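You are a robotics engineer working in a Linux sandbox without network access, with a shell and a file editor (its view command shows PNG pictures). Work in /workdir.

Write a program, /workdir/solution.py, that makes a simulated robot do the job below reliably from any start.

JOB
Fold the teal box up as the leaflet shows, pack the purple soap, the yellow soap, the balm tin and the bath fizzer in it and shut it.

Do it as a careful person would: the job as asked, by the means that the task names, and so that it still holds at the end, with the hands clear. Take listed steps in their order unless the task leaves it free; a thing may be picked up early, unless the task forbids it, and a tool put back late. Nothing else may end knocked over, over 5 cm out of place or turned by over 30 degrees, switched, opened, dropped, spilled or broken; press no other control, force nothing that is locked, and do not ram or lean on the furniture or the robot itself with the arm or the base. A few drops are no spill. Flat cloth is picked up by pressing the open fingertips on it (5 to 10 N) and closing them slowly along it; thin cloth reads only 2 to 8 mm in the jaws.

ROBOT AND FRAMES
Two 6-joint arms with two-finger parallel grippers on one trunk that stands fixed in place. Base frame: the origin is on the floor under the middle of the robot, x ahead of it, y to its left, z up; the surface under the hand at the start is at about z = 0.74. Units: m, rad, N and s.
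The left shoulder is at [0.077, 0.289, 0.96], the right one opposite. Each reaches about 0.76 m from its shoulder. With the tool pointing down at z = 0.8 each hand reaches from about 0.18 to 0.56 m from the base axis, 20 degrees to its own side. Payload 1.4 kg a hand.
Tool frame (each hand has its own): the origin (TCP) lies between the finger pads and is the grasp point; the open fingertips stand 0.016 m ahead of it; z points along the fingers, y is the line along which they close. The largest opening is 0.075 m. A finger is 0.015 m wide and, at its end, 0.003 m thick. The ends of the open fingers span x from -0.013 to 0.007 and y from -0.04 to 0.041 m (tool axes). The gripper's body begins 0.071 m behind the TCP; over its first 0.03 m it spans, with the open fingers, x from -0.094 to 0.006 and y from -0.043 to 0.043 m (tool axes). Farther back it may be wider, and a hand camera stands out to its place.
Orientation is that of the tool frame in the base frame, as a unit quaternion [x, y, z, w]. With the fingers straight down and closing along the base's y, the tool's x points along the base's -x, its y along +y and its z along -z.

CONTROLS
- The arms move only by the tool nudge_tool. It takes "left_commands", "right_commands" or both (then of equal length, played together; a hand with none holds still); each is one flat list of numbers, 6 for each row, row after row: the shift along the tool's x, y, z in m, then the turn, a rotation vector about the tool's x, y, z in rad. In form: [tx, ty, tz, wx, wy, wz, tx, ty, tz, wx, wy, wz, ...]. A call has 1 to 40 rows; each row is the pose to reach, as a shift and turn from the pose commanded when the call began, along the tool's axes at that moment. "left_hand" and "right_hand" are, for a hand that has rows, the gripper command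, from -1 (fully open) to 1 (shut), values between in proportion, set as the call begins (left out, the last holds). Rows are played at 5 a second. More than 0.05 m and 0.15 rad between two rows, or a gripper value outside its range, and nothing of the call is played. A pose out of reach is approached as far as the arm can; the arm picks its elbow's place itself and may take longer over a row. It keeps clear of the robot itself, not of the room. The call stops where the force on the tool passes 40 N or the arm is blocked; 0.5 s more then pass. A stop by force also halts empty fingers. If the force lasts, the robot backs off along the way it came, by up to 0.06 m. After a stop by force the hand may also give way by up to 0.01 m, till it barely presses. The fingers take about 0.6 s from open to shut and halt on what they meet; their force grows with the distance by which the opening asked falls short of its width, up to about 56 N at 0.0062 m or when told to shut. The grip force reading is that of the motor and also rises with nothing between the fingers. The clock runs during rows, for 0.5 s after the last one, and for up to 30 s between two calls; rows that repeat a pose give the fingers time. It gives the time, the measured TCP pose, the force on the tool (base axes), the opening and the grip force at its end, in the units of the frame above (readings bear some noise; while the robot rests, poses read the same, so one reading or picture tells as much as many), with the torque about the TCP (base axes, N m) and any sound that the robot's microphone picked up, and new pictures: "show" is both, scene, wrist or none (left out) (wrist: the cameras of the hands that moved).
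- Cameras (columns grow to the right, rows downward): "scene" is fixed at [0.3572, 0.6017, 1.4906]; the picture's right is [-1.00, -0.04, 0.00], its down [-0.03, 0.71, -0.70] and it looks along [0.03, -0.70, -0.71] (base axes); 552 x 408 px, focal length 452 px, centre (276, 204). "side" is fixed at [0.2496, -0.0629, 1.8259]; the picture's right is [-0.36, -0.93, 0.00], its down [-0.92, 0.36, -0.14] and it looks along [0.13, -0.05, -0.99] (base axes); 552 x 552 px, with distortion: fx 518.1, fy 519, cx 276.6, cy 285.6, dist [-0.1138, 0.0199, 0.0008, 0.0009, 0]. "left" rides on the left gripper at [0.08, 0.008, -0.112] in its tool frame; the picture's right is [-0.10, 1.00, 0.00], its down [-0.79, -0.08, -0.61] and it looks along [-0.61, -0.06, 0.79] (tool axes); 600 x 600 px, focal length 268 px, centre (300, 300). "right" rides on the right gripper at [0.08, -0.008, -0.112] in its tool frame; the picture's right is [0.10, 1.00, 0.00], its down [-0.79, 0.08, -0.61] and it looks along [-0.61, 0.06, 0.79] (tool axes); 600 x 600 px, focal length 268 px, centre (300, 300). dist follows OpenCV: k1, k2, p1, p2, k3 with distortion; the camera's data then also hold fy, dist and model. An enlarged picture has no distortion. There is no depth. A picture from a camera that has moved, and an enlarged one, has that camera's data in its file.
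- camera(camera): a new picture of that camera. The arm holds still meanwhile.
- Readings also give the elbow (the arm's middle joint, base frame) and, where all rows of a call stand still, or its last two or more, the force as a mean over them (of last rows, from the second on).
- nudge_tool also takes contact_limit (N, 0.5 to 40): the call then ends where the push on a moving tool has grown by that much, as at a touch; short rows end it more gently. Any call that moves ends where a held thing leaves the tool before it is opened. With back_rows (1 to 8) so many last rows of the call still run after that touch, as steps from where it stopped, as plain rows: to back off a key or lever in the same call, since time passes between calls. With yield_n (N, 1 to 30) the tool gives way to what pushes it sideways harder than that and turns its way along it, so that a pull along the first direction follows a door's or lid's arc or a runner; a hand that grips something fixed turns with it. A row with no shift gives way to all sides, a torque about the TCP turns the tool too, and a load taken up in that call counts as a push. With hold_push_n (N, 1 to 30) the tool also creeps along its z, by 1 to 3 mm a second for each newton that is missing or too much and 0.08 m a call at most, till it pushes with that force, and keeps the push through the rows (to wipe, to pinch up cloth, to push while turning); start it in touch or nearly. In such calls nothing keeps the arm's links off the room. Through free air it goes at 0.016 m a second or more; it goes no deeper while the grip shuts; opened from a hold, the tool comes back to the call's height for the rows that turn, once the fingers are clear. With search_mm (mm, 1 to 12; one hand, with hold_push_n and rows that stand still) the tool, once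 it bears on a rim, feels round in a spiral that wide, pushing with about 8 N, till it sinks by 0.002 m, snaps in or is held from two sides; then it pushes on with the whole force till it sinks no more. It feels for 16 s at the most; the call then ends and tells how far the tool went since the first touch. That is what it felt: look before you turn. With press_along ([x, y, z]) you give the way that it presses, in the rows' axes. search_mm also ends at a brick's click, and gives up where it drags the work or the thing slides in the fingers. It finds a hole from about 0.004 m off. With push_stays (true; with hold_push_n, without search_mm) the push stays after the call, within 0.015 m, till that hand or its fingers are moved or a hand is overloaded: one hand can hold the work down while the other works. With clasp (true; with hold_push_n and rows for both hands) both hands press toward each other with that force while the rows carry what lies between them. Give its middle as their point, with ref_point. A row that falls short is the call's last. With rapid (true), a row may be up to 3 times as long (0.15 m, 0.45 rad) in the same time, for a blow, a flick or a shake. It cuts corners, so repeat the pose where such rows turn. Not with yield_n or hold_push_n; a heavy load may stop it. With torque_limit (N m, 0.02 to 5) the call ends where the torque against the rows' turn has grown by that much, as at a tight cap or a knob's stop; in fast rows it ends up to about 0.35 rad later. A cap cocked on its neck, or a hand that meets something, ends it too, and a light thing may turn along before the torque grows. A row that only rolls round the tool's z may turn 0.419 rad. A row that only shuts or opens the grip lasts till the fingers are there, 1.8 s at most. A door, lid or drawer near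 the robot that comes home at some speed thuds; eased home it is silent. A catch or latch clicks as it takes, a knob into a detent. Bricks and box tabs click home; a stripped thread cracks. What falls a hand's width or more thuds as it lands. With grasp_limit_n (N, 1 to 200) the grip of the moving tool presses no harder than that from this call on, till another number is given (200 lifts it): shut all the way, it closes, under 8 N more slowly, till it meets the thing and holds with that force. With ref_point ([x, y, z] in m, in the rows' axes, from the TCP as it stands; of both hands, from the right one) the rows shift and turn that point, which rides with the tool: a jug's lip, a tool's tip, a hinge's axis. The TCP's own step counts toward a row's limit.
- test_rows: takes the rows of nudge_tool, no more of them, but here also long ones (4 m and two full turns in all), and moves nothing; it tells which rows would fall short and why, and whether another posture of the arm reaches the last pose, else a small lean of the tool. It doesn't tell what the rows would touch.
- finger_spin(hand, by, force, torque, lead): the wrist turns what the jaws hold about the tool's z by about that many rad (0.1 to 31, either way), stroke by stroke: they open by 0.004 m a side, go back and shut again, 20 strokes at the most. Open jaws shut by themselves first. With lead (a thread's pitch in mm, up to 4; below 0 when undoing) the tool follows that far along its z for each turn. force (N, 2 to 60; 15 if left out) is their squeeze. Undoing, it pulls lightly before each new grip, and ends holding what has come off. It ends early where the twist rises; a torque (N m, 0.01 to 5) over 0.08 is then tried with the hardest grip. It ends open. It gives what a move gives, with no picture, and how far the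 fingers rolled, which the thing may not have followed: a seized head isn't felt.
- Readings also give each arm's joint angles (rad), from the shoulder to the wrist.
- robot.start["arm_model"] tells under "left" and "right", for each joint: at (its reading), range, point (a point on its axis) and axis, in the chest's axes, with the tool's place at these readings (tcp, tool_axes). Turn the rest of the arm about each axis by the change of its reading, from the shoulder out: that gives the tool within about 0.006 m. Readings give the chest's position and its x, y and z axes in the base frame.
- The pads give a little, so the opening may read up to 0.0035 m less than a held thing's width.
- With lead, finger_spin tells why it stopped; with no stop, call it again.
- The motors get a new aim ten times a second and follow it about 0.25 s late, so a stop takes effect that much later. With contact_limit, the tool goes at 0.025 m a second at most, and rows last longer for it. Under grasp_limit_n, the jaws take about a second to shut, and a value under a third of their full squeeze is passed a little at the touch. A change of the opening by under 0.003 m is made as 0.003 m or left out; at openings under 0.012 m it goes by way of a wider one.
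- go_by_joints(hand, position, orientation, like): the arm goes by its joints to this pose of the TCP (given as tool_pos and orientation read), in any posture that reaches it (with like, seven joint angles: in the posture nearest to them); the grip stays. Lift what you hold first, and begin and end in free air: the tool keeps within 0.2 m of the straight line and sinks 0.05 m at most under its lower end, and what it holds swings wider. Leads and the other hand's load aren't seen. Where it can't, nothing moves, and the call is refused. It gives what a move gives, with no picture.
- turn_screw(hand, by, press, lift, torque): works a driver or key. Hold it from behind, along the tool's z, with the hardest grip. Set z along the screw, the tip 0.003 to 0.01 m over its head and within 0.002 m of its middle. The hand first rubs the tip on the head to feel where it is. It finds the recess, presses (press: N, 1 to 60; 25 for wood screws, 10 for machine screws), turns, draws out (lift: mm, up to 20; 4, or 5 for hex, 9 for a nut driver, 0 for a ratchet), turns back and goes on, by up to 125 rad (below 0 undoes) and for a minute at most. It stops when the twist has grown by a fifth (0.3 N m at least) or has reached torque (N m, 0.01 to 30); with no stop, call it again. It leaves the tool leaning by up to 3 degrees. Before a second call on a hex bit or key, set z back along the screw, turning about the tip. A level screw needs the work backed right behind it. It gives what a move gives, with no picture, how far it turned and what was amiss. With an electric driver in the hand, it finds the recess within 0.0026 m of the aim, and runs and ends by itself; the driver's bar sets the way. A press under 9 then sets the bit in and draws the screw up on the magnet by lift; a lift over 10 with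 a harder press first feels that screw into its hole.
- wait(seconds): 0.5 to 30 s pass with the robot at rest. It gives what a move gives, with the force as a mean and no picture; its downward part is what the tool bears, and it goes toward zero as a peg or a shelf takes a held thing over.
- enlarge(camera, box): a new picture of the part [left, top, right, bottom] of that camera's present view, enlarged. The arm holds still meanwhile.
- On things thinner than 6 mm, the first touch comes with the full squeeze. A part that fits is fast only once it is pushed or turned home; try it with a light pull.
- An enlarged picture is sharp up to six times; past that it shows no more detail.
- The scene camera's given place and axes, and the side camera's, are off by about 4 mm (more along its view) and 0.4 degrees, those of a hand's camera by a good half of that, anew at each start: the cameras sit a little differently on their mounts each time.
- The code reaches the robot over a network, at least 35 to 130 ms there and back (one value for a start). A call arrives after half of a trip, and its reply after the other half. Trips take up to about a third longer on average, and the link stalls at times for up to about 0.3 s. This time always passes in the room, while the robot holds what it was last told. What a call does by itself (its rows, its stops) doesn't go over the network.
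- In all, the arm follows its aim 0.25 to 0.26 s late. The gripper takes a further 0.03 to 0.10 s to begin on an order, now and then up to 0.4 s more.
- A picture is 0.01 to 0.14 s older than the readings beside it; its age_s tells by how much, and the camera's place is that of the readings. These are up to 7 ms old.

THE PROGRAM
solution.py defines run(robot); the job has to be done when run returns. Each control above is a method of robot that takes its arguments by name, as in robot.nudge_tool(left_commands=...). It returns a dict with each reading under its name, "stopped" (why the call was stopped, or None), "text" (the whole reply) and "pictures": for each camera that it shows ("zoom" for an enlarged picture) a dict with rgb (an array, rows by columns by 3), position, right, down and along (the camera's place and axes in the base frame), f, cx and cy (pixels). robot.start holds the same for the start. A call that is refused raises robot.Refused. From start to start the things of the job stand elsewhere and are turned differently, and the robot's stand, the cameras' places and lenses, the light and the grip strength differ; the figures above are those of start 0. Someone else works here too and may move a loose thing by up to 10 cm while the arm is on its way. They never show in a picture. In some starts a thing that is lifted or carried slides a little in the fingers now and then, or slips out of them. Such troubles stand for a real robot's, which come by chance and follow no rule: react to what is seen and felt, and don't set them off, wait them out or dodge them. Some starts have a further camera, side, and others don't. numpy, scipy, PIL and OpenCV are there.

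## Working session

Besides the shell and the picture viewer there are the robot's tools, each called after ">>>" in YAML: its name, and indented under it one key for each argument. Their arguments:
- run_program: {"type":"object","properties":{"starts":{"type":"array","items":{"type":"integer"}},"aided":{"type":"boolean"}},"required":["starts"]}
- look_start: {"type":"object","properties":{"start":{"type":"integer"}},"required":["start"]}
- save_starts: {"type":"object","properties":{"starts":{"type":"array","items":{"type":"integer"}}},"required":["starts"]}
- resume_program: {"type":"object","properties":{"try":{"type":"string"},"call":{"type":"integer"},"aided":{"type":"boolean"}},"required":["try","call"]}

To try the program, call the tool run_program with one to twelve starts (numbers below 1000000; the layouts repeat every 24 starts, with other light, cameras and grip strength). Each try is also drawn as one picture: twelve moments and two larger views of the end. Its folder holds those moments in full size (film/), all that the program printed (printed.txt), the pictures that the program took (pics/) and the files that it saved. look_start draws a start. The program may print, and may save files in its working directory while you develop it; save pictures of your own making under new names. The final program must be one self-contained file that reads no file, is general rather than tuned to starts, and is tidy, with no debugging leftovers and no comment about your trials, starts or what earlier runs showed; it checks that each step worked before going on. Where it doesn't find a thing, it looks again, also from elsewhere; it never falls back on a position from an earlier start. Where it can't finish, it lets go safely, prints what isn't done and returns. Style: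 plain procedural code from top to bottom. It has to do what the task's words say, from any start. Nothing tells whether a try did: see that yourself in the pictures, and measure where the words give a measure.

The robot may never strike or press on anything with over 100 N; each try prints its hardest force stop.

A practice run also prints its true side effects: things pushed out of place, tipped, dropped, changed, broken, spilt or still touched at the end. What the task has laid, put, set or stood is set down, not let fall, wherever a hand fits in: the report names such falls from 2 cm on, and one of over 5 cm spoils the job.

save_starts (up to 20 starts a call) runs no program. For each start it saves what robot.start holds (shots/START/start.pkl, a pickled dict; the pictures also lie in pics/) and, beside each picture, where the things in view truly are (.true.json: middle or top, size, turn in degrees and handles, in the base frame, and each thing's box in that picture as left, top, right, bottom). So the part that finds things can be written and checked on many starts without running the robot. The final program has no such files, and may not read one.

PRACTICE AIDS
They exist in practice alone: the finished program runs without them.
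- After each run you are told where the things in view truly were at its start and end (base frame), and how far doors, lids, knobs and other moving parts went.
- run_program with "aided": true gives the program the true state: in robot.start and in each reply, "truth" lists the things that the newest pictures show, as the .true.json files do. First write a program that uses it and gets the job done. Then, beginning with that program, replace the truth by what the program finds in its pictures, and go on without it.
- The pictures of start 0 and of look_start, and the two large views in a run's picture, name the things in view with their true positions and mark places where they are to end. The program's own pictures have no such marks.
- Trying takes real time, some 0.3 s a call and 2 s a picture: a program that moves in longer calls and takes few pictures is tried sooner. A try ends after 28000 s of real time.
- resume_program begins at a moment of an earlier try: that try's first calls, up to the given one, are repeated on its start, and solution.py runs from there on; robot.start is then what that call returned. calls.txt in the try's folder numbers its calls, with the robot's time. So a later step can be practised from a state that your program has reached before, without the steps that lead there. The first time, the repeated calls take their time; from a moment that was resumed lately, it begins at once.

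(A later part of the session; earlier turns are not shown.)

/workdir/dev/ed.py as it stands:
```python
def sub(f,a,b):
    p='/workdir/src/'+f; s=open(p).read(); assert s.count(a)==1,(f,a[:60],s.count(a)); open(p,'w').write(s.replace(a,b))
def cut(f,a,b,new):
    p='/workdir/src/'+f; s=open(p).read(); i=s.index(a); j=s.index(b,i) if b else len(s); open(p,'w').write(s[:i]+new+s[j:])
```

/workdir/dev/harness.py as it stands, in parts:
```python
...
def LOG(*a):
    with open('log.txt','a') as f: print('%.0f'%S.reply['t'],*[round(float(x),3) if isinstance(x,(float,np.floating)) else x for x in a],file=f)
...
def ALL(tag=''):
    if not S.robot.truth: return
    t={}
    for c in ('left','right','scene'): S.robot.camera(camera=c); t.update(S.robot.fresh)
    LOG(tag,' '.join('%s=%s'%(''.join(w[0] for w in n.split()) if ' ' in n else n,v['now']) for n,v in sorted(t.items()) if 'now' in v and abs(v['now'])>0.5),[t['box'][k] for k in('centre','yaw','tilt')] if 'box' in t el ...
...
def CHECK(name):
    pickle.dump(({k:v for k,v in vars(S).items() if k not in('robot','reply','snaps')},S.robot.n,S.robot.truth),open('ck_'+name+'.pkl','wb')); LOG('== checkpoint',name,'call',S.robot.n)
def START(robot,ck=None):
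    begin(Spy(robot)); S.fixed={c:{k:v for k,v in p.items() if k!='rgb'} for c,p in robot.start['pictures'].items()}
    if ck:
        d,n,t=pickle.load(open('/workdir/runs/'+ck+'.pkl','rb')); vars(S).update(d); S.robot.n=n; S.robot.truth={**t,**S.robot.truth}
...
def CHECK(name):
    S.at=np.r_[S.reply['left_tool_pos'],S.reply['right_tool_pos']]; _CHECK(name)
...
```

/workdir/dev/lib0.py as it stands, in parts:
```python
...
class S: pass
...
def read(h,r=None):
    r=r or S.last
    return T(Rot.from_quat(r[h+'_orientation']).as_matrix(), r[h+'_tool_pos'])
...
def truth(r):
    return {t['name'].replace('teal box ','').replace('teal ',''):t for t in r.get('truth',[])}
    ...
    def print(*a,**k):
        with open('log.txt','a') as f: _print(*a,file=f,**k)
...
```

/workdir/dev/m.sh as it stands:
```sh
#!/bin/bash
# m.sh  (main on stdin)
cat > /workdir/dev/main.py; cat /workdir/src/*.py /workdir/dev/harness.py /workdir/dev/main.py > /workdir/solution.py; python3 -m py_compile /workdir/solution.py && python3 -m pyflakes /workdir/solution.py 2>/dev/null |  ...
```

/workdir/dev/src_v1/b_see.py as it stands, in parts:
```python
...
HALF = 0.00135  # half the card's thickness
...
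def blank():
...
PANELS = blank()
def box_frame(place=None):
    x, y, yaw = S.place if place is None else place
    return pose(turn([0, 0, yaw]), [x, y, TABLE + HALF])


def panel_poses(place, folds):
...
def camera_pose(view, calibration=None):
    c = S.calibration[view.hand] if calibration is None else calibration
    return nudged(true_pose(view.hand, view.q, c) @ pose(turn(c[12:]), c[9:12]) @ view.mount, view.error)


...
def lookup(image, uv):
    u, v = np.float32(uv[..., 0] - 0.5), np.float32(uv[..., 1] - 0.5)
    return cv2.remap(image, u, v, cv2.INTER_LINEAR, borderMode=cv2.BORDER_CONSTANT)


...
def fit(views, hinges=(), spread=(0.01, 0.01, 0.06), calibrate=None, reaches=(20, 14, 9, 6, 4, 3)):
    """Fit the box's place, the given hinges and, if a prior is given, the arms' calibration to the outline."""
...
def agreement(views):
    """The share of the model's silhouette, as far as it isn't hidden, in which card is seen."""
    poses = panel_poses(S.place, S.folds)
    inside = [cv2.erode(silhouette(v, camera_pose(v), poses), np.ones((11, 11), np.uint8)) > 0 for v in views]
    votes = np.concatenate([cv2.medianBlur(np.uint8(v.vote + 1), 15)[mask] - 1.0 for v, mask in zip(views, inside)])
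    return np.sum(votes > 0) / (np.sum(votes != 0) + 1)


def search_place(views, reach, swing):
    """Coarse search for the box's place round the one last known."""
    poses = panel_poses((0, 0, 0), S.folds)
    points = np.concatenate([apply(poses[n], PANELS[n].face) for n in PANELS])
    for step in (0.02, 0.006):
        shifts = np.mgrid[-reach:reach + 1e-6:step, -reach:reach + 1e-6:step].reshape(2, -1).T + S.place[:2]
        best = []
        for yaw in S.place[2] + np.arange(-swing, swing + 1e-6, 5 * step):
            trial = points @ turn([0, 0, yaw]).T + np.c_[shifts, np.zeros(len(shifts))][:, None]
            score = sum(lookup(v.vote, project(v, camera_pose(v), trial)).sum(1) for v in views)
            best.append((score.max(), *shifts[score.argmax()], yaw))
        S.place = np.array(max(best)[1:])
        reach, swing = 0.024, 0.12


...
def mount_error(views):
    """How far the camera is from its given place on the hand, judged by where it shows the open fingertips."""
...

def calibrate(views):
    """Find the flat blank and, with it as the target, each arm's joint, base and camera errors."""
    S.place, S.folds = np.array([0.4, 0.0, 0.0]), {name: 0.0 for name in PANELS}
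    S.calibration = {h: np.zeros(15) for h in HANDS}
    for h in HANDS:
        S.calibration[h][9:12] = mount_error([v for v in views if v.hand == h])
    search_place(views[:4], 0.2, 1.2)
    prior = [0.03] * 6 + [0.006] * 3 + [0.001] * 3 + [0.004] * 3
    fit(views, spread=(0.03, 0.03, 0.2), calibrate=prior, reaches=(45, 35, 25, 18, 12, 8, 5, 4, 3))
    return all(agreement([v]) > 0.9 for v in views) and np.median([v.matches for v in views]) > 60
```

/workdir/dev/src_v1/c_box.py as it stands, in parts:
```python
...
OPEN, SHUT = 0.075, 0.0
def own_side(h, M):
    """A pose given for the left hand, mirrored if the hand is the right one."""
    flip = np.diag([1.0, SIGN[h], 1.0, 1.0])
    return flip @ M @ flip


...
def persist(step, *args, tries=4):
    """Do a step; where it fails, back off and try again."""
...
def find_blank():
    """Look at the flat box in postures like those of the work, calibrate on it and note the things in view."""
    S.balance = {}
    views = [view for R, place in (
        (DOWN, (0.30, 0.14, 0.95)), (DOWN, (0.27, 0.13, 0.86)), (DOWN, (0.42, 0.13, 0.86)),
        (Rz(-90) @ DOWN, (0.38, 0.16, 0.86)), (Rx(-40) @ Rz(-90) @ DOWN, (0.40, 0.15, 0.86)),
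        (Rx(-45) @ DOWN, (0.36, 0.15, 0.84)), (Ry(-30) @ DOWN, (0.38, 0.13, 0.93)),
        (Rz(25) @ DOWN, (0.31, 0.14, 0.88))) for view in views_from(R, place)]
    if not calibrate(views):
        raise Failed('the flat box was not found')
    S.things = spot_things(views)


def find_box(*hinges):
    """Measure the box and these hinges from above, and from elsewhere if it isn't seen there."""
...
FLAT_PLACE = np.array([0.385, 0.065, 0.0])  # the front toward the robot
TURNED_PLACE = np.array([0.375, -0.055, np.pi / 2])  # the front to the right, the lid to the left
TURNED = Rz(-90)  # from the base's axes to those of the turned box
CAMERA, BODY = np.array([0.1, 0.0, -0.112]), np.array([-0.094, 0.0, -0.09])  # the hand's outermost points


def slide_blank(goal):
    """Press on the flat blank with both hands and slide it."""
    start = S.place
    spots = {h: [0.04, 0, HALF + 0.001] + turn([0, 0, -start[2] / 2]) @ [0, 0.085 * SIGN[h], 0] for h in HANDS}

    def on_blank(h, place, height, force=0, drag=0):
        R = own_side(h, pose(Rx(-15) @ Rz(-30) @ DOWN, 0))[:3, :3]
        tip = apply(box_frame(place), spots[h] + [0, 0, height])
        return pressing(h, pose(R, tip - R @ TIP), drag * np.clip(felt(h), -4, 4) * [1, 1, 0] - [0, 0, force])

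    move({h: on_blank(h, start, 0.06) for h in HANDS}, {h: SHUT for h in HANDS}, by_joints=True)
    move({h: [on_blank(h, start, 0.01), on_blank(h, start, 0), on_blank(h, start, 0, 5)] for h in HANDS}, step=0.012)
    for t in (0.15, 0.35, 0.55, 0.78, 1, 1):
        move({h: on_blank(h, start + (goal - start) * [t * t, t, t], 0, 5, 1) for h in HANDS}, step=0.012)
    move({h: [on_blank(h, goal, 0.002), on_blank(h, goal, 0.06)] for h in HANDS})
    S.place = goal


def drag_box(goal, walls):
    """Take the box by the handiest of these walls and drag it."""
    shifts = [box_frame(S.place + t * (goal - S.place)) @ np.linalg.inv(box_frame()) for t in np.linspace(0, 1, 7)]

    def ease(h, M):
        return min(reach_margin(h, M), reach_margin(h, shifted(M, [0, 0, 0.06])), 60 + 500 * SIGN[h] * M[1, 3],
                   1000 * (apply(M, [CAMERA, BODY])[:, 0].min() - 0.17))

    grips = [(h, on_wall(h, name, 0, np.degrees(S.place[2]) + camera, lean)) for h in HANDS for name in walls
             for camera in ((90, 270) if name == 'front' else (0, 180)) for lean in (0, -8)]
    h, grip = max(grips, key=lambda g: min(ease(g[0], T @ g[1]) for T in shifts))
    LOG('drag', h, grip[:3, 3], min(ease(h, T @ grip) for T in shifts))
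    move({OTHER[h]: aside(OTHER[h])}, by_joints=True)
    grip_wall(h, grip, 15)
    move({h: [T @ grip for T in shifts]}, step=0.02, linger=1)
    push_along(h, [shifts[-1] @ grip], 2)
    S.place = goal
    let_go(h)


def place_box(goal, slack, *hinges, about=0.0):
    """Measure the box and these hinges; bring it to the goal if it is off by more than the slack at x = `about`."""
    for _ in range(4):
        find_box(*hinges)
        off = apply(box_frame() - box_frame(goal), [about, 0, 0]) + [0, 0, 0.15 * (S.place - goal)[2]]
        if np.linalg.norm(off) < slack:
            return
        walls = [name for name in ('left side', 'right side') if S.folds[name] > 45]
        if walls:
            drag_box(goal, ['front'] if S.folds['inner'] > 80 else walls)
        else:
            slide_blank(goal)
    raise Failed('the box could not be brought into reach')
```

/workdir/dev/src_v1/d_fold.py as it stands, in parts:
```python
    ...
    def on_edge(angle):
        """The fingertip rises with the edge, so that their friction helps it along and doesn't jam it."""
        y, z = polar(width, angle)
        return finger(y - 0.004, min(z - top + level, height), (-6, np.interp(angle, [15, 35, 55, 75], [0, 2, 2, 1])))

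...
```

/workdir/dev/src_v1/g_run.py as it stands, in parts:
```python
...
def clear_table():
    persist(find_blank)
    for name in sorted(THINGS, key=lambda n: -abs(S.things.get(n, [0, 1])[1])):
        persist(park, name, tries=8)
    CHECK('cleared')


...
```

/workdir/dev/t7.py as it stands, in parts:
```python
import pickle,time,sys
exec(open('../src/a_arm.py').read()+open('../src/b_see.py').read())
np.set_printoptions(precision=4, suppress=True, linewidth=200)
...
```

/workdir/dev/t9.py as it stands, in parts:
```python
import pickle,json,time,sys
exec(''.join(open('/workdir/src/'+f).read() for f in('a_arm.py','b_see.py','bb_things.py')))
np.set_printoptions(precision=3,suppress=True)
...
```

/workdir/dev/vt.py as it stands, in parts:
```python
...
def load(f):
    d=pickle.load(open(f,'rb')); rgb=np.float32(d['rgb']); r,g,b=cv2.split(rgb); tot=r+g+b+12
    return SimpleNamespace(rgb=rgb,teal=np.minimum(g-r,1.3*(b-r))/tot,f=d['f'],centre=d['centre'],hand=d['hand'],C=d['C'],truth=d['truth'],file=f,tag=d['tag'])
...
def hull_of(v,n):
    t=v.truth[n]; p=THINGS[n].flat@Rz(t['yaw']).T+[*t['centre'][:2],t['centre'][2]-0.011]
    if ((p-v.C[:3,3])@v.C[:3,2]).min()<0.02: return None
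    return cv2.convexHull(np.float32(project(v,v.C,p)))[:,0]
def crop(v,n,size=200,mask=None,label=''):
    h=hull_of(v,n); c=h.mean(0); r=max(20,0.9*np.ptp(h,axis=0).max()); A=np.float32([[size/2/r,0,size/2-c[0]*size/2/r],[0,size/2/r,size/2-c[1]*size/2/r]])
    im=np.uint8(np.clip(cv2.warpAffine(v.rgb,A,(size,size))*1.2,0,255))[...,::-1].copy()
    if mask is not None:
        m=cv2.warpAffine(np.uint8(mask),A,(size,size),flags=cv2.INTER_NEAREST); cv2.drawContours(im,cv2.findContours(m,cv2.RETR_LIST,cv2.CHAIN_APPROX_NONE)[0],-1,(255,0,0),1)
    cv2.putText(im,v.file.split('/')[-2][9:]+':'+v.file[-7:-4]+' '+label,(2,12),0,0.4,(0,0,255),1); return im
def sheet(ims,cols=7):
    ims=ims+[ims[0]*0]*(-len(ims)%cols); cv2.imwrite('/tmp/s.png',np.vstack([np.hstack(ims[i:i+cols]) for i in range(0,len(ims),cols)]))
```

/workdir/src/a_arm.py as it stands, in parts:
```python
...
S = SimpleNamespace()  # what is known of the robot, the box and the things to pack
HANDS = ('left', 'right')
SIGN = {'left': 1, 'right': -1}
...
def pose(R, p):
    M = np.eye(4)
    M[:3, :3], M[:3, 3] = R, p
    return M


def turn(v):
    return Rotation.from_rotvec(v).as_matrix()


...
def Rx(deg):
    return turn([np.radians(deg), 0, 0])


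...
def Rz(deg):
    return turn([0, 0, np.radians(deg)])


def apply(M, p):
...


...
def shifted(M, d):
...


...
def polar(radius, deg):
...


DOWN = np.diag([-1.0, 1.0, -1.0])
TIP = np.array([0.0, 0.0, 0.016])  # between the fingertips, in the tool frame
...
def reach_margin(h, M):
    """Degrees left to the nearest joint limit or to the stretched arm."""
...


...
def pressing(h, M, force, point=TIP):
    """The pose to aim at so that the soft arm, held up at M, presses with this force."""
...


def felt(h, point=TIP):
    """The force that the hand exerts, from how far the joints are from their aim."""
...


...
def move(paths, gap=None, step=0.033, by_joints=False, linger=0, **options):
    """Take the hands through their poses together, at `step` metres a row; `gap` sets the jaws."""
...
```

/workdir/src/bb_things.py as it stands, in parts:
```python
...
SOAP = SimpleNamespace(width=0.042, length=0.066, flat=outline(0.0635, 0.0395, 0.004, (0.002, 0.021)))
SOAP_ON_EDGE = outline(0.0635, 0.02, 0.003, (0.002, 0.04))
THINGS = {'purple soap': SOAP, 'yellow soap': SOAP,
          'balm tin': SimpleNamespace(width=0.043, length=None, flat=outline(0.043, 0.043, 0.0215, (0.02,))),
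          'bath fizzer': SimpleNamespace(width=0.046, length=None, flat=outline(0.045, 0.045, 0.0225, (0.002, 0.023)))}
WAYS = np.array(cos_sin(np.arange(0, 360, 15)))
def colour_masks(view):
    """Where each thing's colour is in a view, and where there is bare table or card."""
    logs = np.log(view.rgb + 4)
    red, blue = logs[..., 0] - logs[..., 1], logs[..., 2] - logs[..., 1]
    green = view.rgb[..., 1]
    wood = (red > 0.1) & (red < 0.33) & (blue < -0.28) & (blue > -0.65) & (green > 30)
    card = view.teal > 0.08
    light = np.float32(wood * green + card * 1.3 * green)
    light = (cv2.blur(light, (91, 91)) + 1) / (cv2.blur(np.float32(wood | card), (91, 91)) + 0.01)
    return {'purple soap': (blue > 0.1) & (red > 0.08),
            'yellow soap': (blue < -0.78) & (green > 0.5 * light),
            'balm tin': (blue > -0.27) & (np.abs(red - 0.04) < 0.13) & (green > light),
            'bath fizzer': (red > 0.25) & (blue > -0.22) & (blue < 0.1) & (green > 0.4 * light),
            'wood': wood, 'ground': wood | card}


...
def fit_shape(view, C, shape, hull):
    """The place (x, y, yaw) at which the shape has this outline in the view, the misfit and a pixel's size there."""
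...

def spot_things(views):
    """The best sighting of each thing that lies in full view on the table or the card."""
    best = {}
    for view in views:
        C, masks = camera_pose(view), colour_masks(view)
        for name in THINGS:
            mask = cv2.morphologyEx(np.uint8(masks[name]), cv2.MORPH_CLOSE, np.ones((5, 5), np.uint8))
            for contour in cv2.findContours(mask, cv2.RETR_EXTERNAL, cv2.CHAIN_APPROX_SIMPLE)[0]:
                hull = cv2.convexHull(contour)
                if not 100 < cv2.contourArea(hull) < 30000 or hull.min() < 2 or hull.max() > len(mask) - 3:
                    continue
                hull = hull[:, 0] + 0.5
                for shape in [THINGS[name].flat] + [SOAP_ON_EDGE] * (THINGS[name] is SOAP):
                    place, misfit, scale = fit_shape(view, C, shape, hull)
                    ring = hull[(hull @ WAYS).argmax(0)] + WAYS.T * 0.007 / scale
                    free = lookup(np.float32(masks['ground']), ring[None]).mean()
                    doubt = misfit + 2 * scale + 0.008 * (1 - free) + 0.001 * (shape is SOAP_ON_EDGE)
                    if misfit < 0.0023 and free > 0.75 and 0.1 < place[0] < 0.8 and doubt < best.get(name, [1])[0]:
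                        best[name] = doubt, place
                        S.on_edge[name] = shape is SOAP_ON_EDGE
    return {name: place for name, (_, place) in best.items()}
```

View /tmp/s.png

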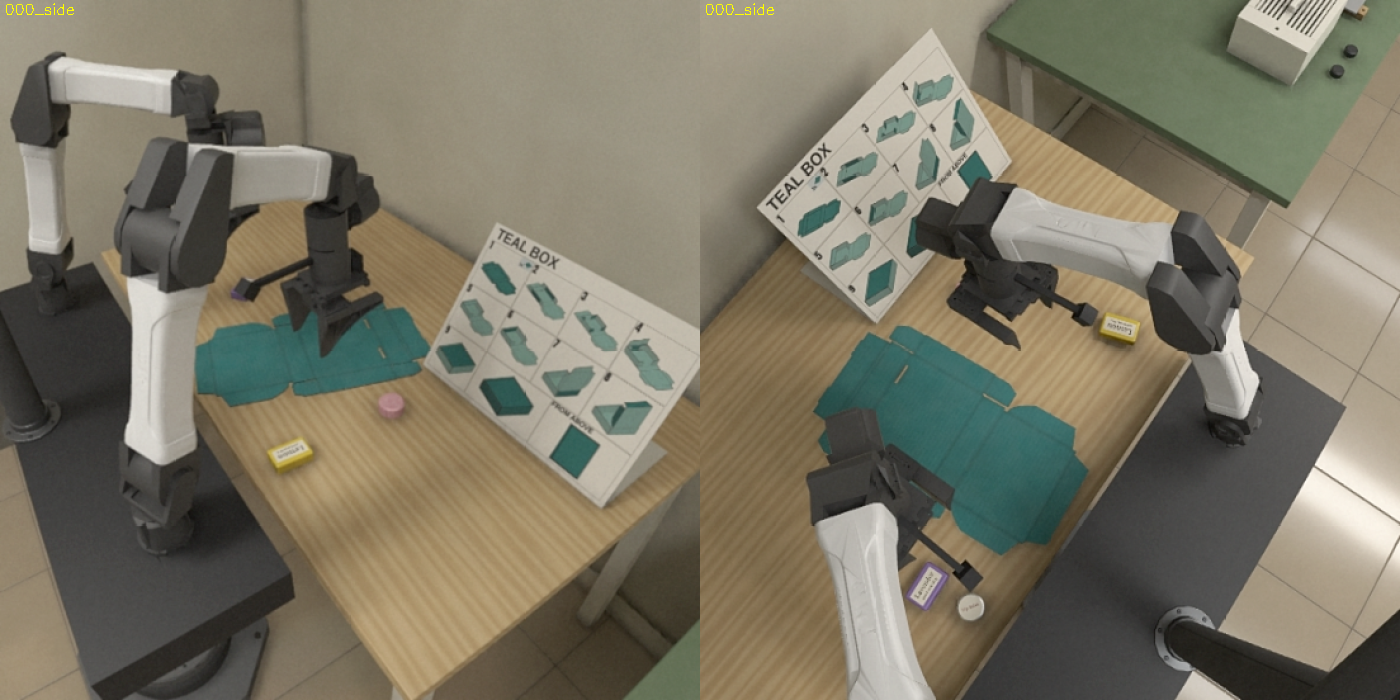

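```bash
cd /workdir; cat > /tmp/e.py <<'EOF'
exec(open('/workdir/dev/ed.py').read())
cut('b_see.py','def calibrate(views):',None,'''def calibrate(views, yaw):
    """Find the flat blank, turned about like this, and with it as the target each arm's joint, base and camera errors."""
    S.place, S.folds = np.array([0.45 - 0.065 * np.cos(yaw), 0.0, yaw]), {name: 0.0 for name in PANELS}
    S.calibration = {h: np.zeros(15) for h in HANDS}
    for h in HANDS:
        S.calibration[h][9:12] = mount_error([v for v in views if v.hand == h])
    search_place(views[:4], 0.2, 1.6)
    prior = [0.03] * 6 + [0.006] * 3 + [0.001] * 3 + [0.004] * 3
    fit(views, spread=(0.03, 0.03, 0.2), calibrate=prior, reaches=(45, 35, 25, 18, 12, 8, 5, 4, 3))
    LOG('calibrated', S.place, [round(agreement([v]), 2) for v in views], [v.matches for v in views])
    return all(agreement([v]) > 0.9 for v in views) and np.median([v.matches for v in views]) > 60
''')
sub('b_see.py',"    return np.sum(votes > 0) / (np.sum(votes != 0) + 1)","    return 1 - np.sum(votes < 0) / (np.sum(votes != 0) + 500)")
sub('b_see.py','''    poses = panel_poses((0, 0, 0), S.folds)
''','''    poses = panel_poses((0, 0, 0), S.folds)
    for view in views:
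        view.error = np.zeros(6)
''')
sub('c_box.py',"    if not calibrate(views):","    if not any(calibrate(views, yaw) for yaw in (0, np.pi)):")
sub('c_box.py','''TURNED = Rz(-90)''','''PIVOT = np.array([0.38, 0.11])  # where there is room to turn the blank round
TURNED = Rz(-90)''')
cut('c_box.py','def slide_blank(goal):','def drag_box','''def next_place(goal):
    """Where the next stroke takes the flat blank. For a long turn it goes to the pivot first and is turned there."""
    yaw = S.place[2]
    if abs(goal[2] - yaw) < 1:
        return goal
    if np.linalg.norm(apply(box_frame(), [0.04, 0, 0])[:2] - PIVOT) < 0.05:
        yaw += 0.85 * np.sign(goal[2] - yaw)
    return np.array([*(PIVOT - polar(0.04, np.degrees(yaw))), yaw])


def slide_blank(goal):
    """Press on the flat blank with both hands, either side of its middle line, and slide it."""
    start, across = S.place, turn([0, 0, -(S.place + goal)[2] / 2]) @ [0, 0.085, 0]

    def on_blank(h, x, place, height):
        R = own_side(h, pose(Rx(-15) @ Rz(-30) @ DOWN, 0))[:3, :3]
        return pose(R, apply(box_frame(place), [x, 0, HALF + 0.001 + height] + SIGN[h] * across) - R @ TIP)

    def ease(x):
        poses = [(h, on_blank(h, x, place, z)) for h in HANDS for place in (start, goal) for z in (0, 0.06)]
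        return min(min(reach_margin(h, M), body_margin(M), 20) for h, M in poses)

    def aim(h, place, height, force=0, drag=0):
        return pressing(h, on_blank(h, hub, place, height), drag * np.clip(felt(h), -4, 4) * [1, 1, 0] - [0, 0, force])

    hub = max((0.04, 0.07, 0.0, 0.1, -0.04, 0.15, 0.19), key=ease)
    LOG('slide', start, goal, hub, ease(hub))
    move({h: aim(h, start, 0.06) for h in HANDS}, {h: SHUT for h in HANDS}, by_joints=True)
    move({h: [aim(h, start, 0.01), aim(h, start, 0), aim(h, start, 0, 5)] for h in HANDS}, step=0.012)
    for t in (0.15, 0.35, 0.55, 0.78, 1, 1):
        move({h: aim(h, start + (goal - start) * [t * t, t, t], 0, 5, 1) for h in HANDS}, step=0.012)
    move({h: [aim(h, goal, 0.002), aim(h, goal, 0.06)] for h in HANDS})
    S.place = goal


''')
sub('c_box.py','''CAMERA, BODY = np.array([0.1, 0.0, -0.112]), np.array([-0.094, 0.0, -0.09])  # the hand's outermost points
''','''CAMERA, BODY = np.array([0.1, 0.0, -0.112]), np.array([-0.094, 0.0, -0.09])  # the hand's outermost points


def body_margin(M):
    """Millimetres to spare between a hand at this pose and the robot's trunk."""
    return 1000 * (apply(M, [CAMERA, BODY])[:, 0].min() - 0.17)
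''')
sub('c_box.py','''        return min(reach_margin(h, M), reach_margin(h, shifted(M, [0, 0, 0.06])), 60 + 500 * SIGN[h] * M[1, 3],
                   1000 * (apply(M, [CAMERA, BODY])[:, 0].min() - 0.17))''','''        return min(reach_margin(h, M), reach_margin(h, shifted(M, [0, 0, 0.06])), body_margin(M), 60 + 500 * SIGN[h] * M[1, 3])''')
sub('c_box.py',"    for _ in range(4):\n        find_box(*hinges)","    for _ in range(8):\n        find_box(*hinges)")
sub('c_box.py',"            slide_blank(goal)","            slide_blank(next_place(goal))")
EOF
python3 /tmp/e.py
cat > /tmp/v.py <<'EOF'
exec(open('/workdir/dev/vt.py').read())
ims=[];stat={n:[] for n in THINGS}
for f in sorted(glob.glob('/workdir/runs/127_*/view*.pkl')):
    v=load(f); seen=spot_things([v]); masks=colour_masks(v)
    for n in THINGS:
        if n not in v.truth: continue
        h=hull_of(v,n)
        if h is None or h.min()<3 or h.max()>597: continue
        c=h.mean(0)
        if c[1]>365 and 95<c[0]<535: continue
        e=np.linalg.norm(seen[n][:2]-v.truth[n]['centre'][:2]) if n in seen else -1
        stat[n].append(e)
        if n=='yellow soap' and (e<0 or e>0.005): ims.append(crop(v,n,mask=masks[n],label='%.1f'%(e*1000)))
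for n,s in stat.items(): s=np.array(s); print(n,len(s),(s<0).sum(),np.percentile(s[s>=0],[50,90,100]))
sheet(ims[:35])
EOF
python3 /tmp/v.py
```

```text
purple soap 122 38 [0.0055 0.0094 0.0152]
yellow soap 116 62 [0.005  0.0197 0.0263]
balm tin 144 29 [0.0058 0.0089 0.0164]
bath fizzer 139 59 [0.004  0.0188 0.0257]
```

View /tmp/s.png

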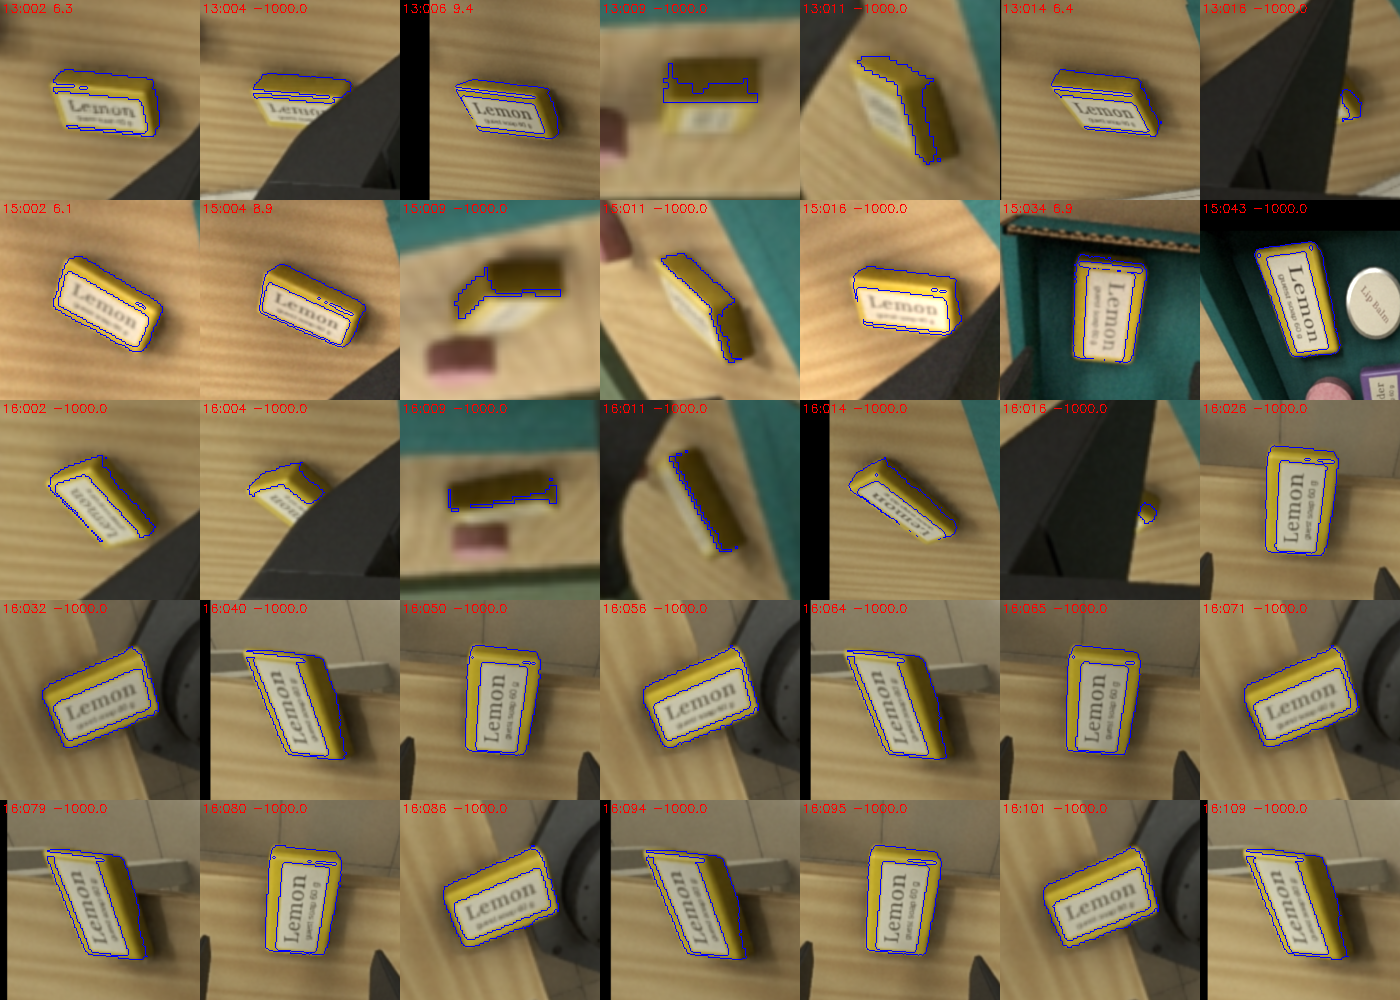

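```bash
cd /workdir; cat > /tmp/e.py <<'EOF'
exec(open('/workdir/dev/ed.py').read())
sub('bb_things.py',"""            'wood': wood, 'ground': wood | card}""","""            'label': (blue > -0.27) & (np.abs(red - 0.04) < 0.13) & (green > 0.8 * light), 'ground': wood | card}""")
cut('bb_things.py','def spot_things(views):',None,'''def outlines(colour, label):
    """The outlines of the patches of a colour. A soap's far rim may look pale, so each is also given with its label."""
    def patches(mask):
        mask = cv2.morphologyEx(np.uint8(mask), cv2.MORPH_CLOSE, np.ones((5, 5), np.uint8))
        hulls = [cv2.convexHull(c)[:, 0] for c in cv2.findContours(mask, cv2.RETR_EXTERNAL, cv2.CHAIN_APPROX_SIMPLE)[0]]
        return [np.float32(hull + 0.5) for hull in hulls if 60 < cv2.contourArea(hull) < 30000]

    hulls = patches(colour)
    for hull, white in product(hulls, patches(label)):
        if cv2.intersectConvexConvex(hull, white)[0] > 0.15 * cv2.contourArea(white):
            middle = (white.min(0) + white.max(0)) / 2
            hulls.append(np.r_[hull, middle + 1.13 * (white - middle)])
    return [hull for hull in hulls if hull.min() > 2 and hull.max() < len(colour) - 2]


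def spot_things(views):
    """The best sighting of each thing that lies in full view on the table or the card."""
    best = {}
    for view in views:
        C, masks = camera_pose(view), colour_masks(view)
        for name, thing in THINGS.items():
            shapes = [thing.flat] + [SOAP_ON_EDGE] * (thing is SOAP)
            for hull, shape in product(outlines(masks[name], masks['label'] & (thing is SOAP)), shapes):
                place, misfit, scale = fit_shape(view, C, shape, hull)
                ring = hull[(hull @ WAYS).argmax(0)] + WAYS.T * 0.007 / scale
                free = lookup(np.float32(masks['ground']), ring[None]).mean()
                doubt = misfit + 2 * scale + 0.008 * (1 - free) + 0.001 * (shape is SOAP_ON_EDGE)
                likely = misfit < 0.0023 and free > (0.75 if name == 'balm tin' else 0.55) and 0.1 < place[0] < 0.8
                if likely and doubt < best.get(name, [1])[0]:
                    best[name] = doubt, place
                    S.on_edge[name] = shape is SOAP_ON_EDGE
    return {name: place for name, (_, place) in best.items()}
''')
EOF
python3 /tmp/e.py; python3 /tmp/v.py
dev/m.sh <<'EOF'
def main(robot):
    START(robot); clear_table(); persist(place_box, FLAT_PLACE, 0.02); ALL('placed'); CHECK('placed')
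EOF
```

```text
purple soap 122 23 [0.0057 0.0094 0.0152]
yellow soap 116 43 [0.005  0.0197 0.0263]
balm tin 144 28 [0.0059 0.0089 0.0164]
bath fizzer 139 59 [0.004  0.0188 0.0257]
```

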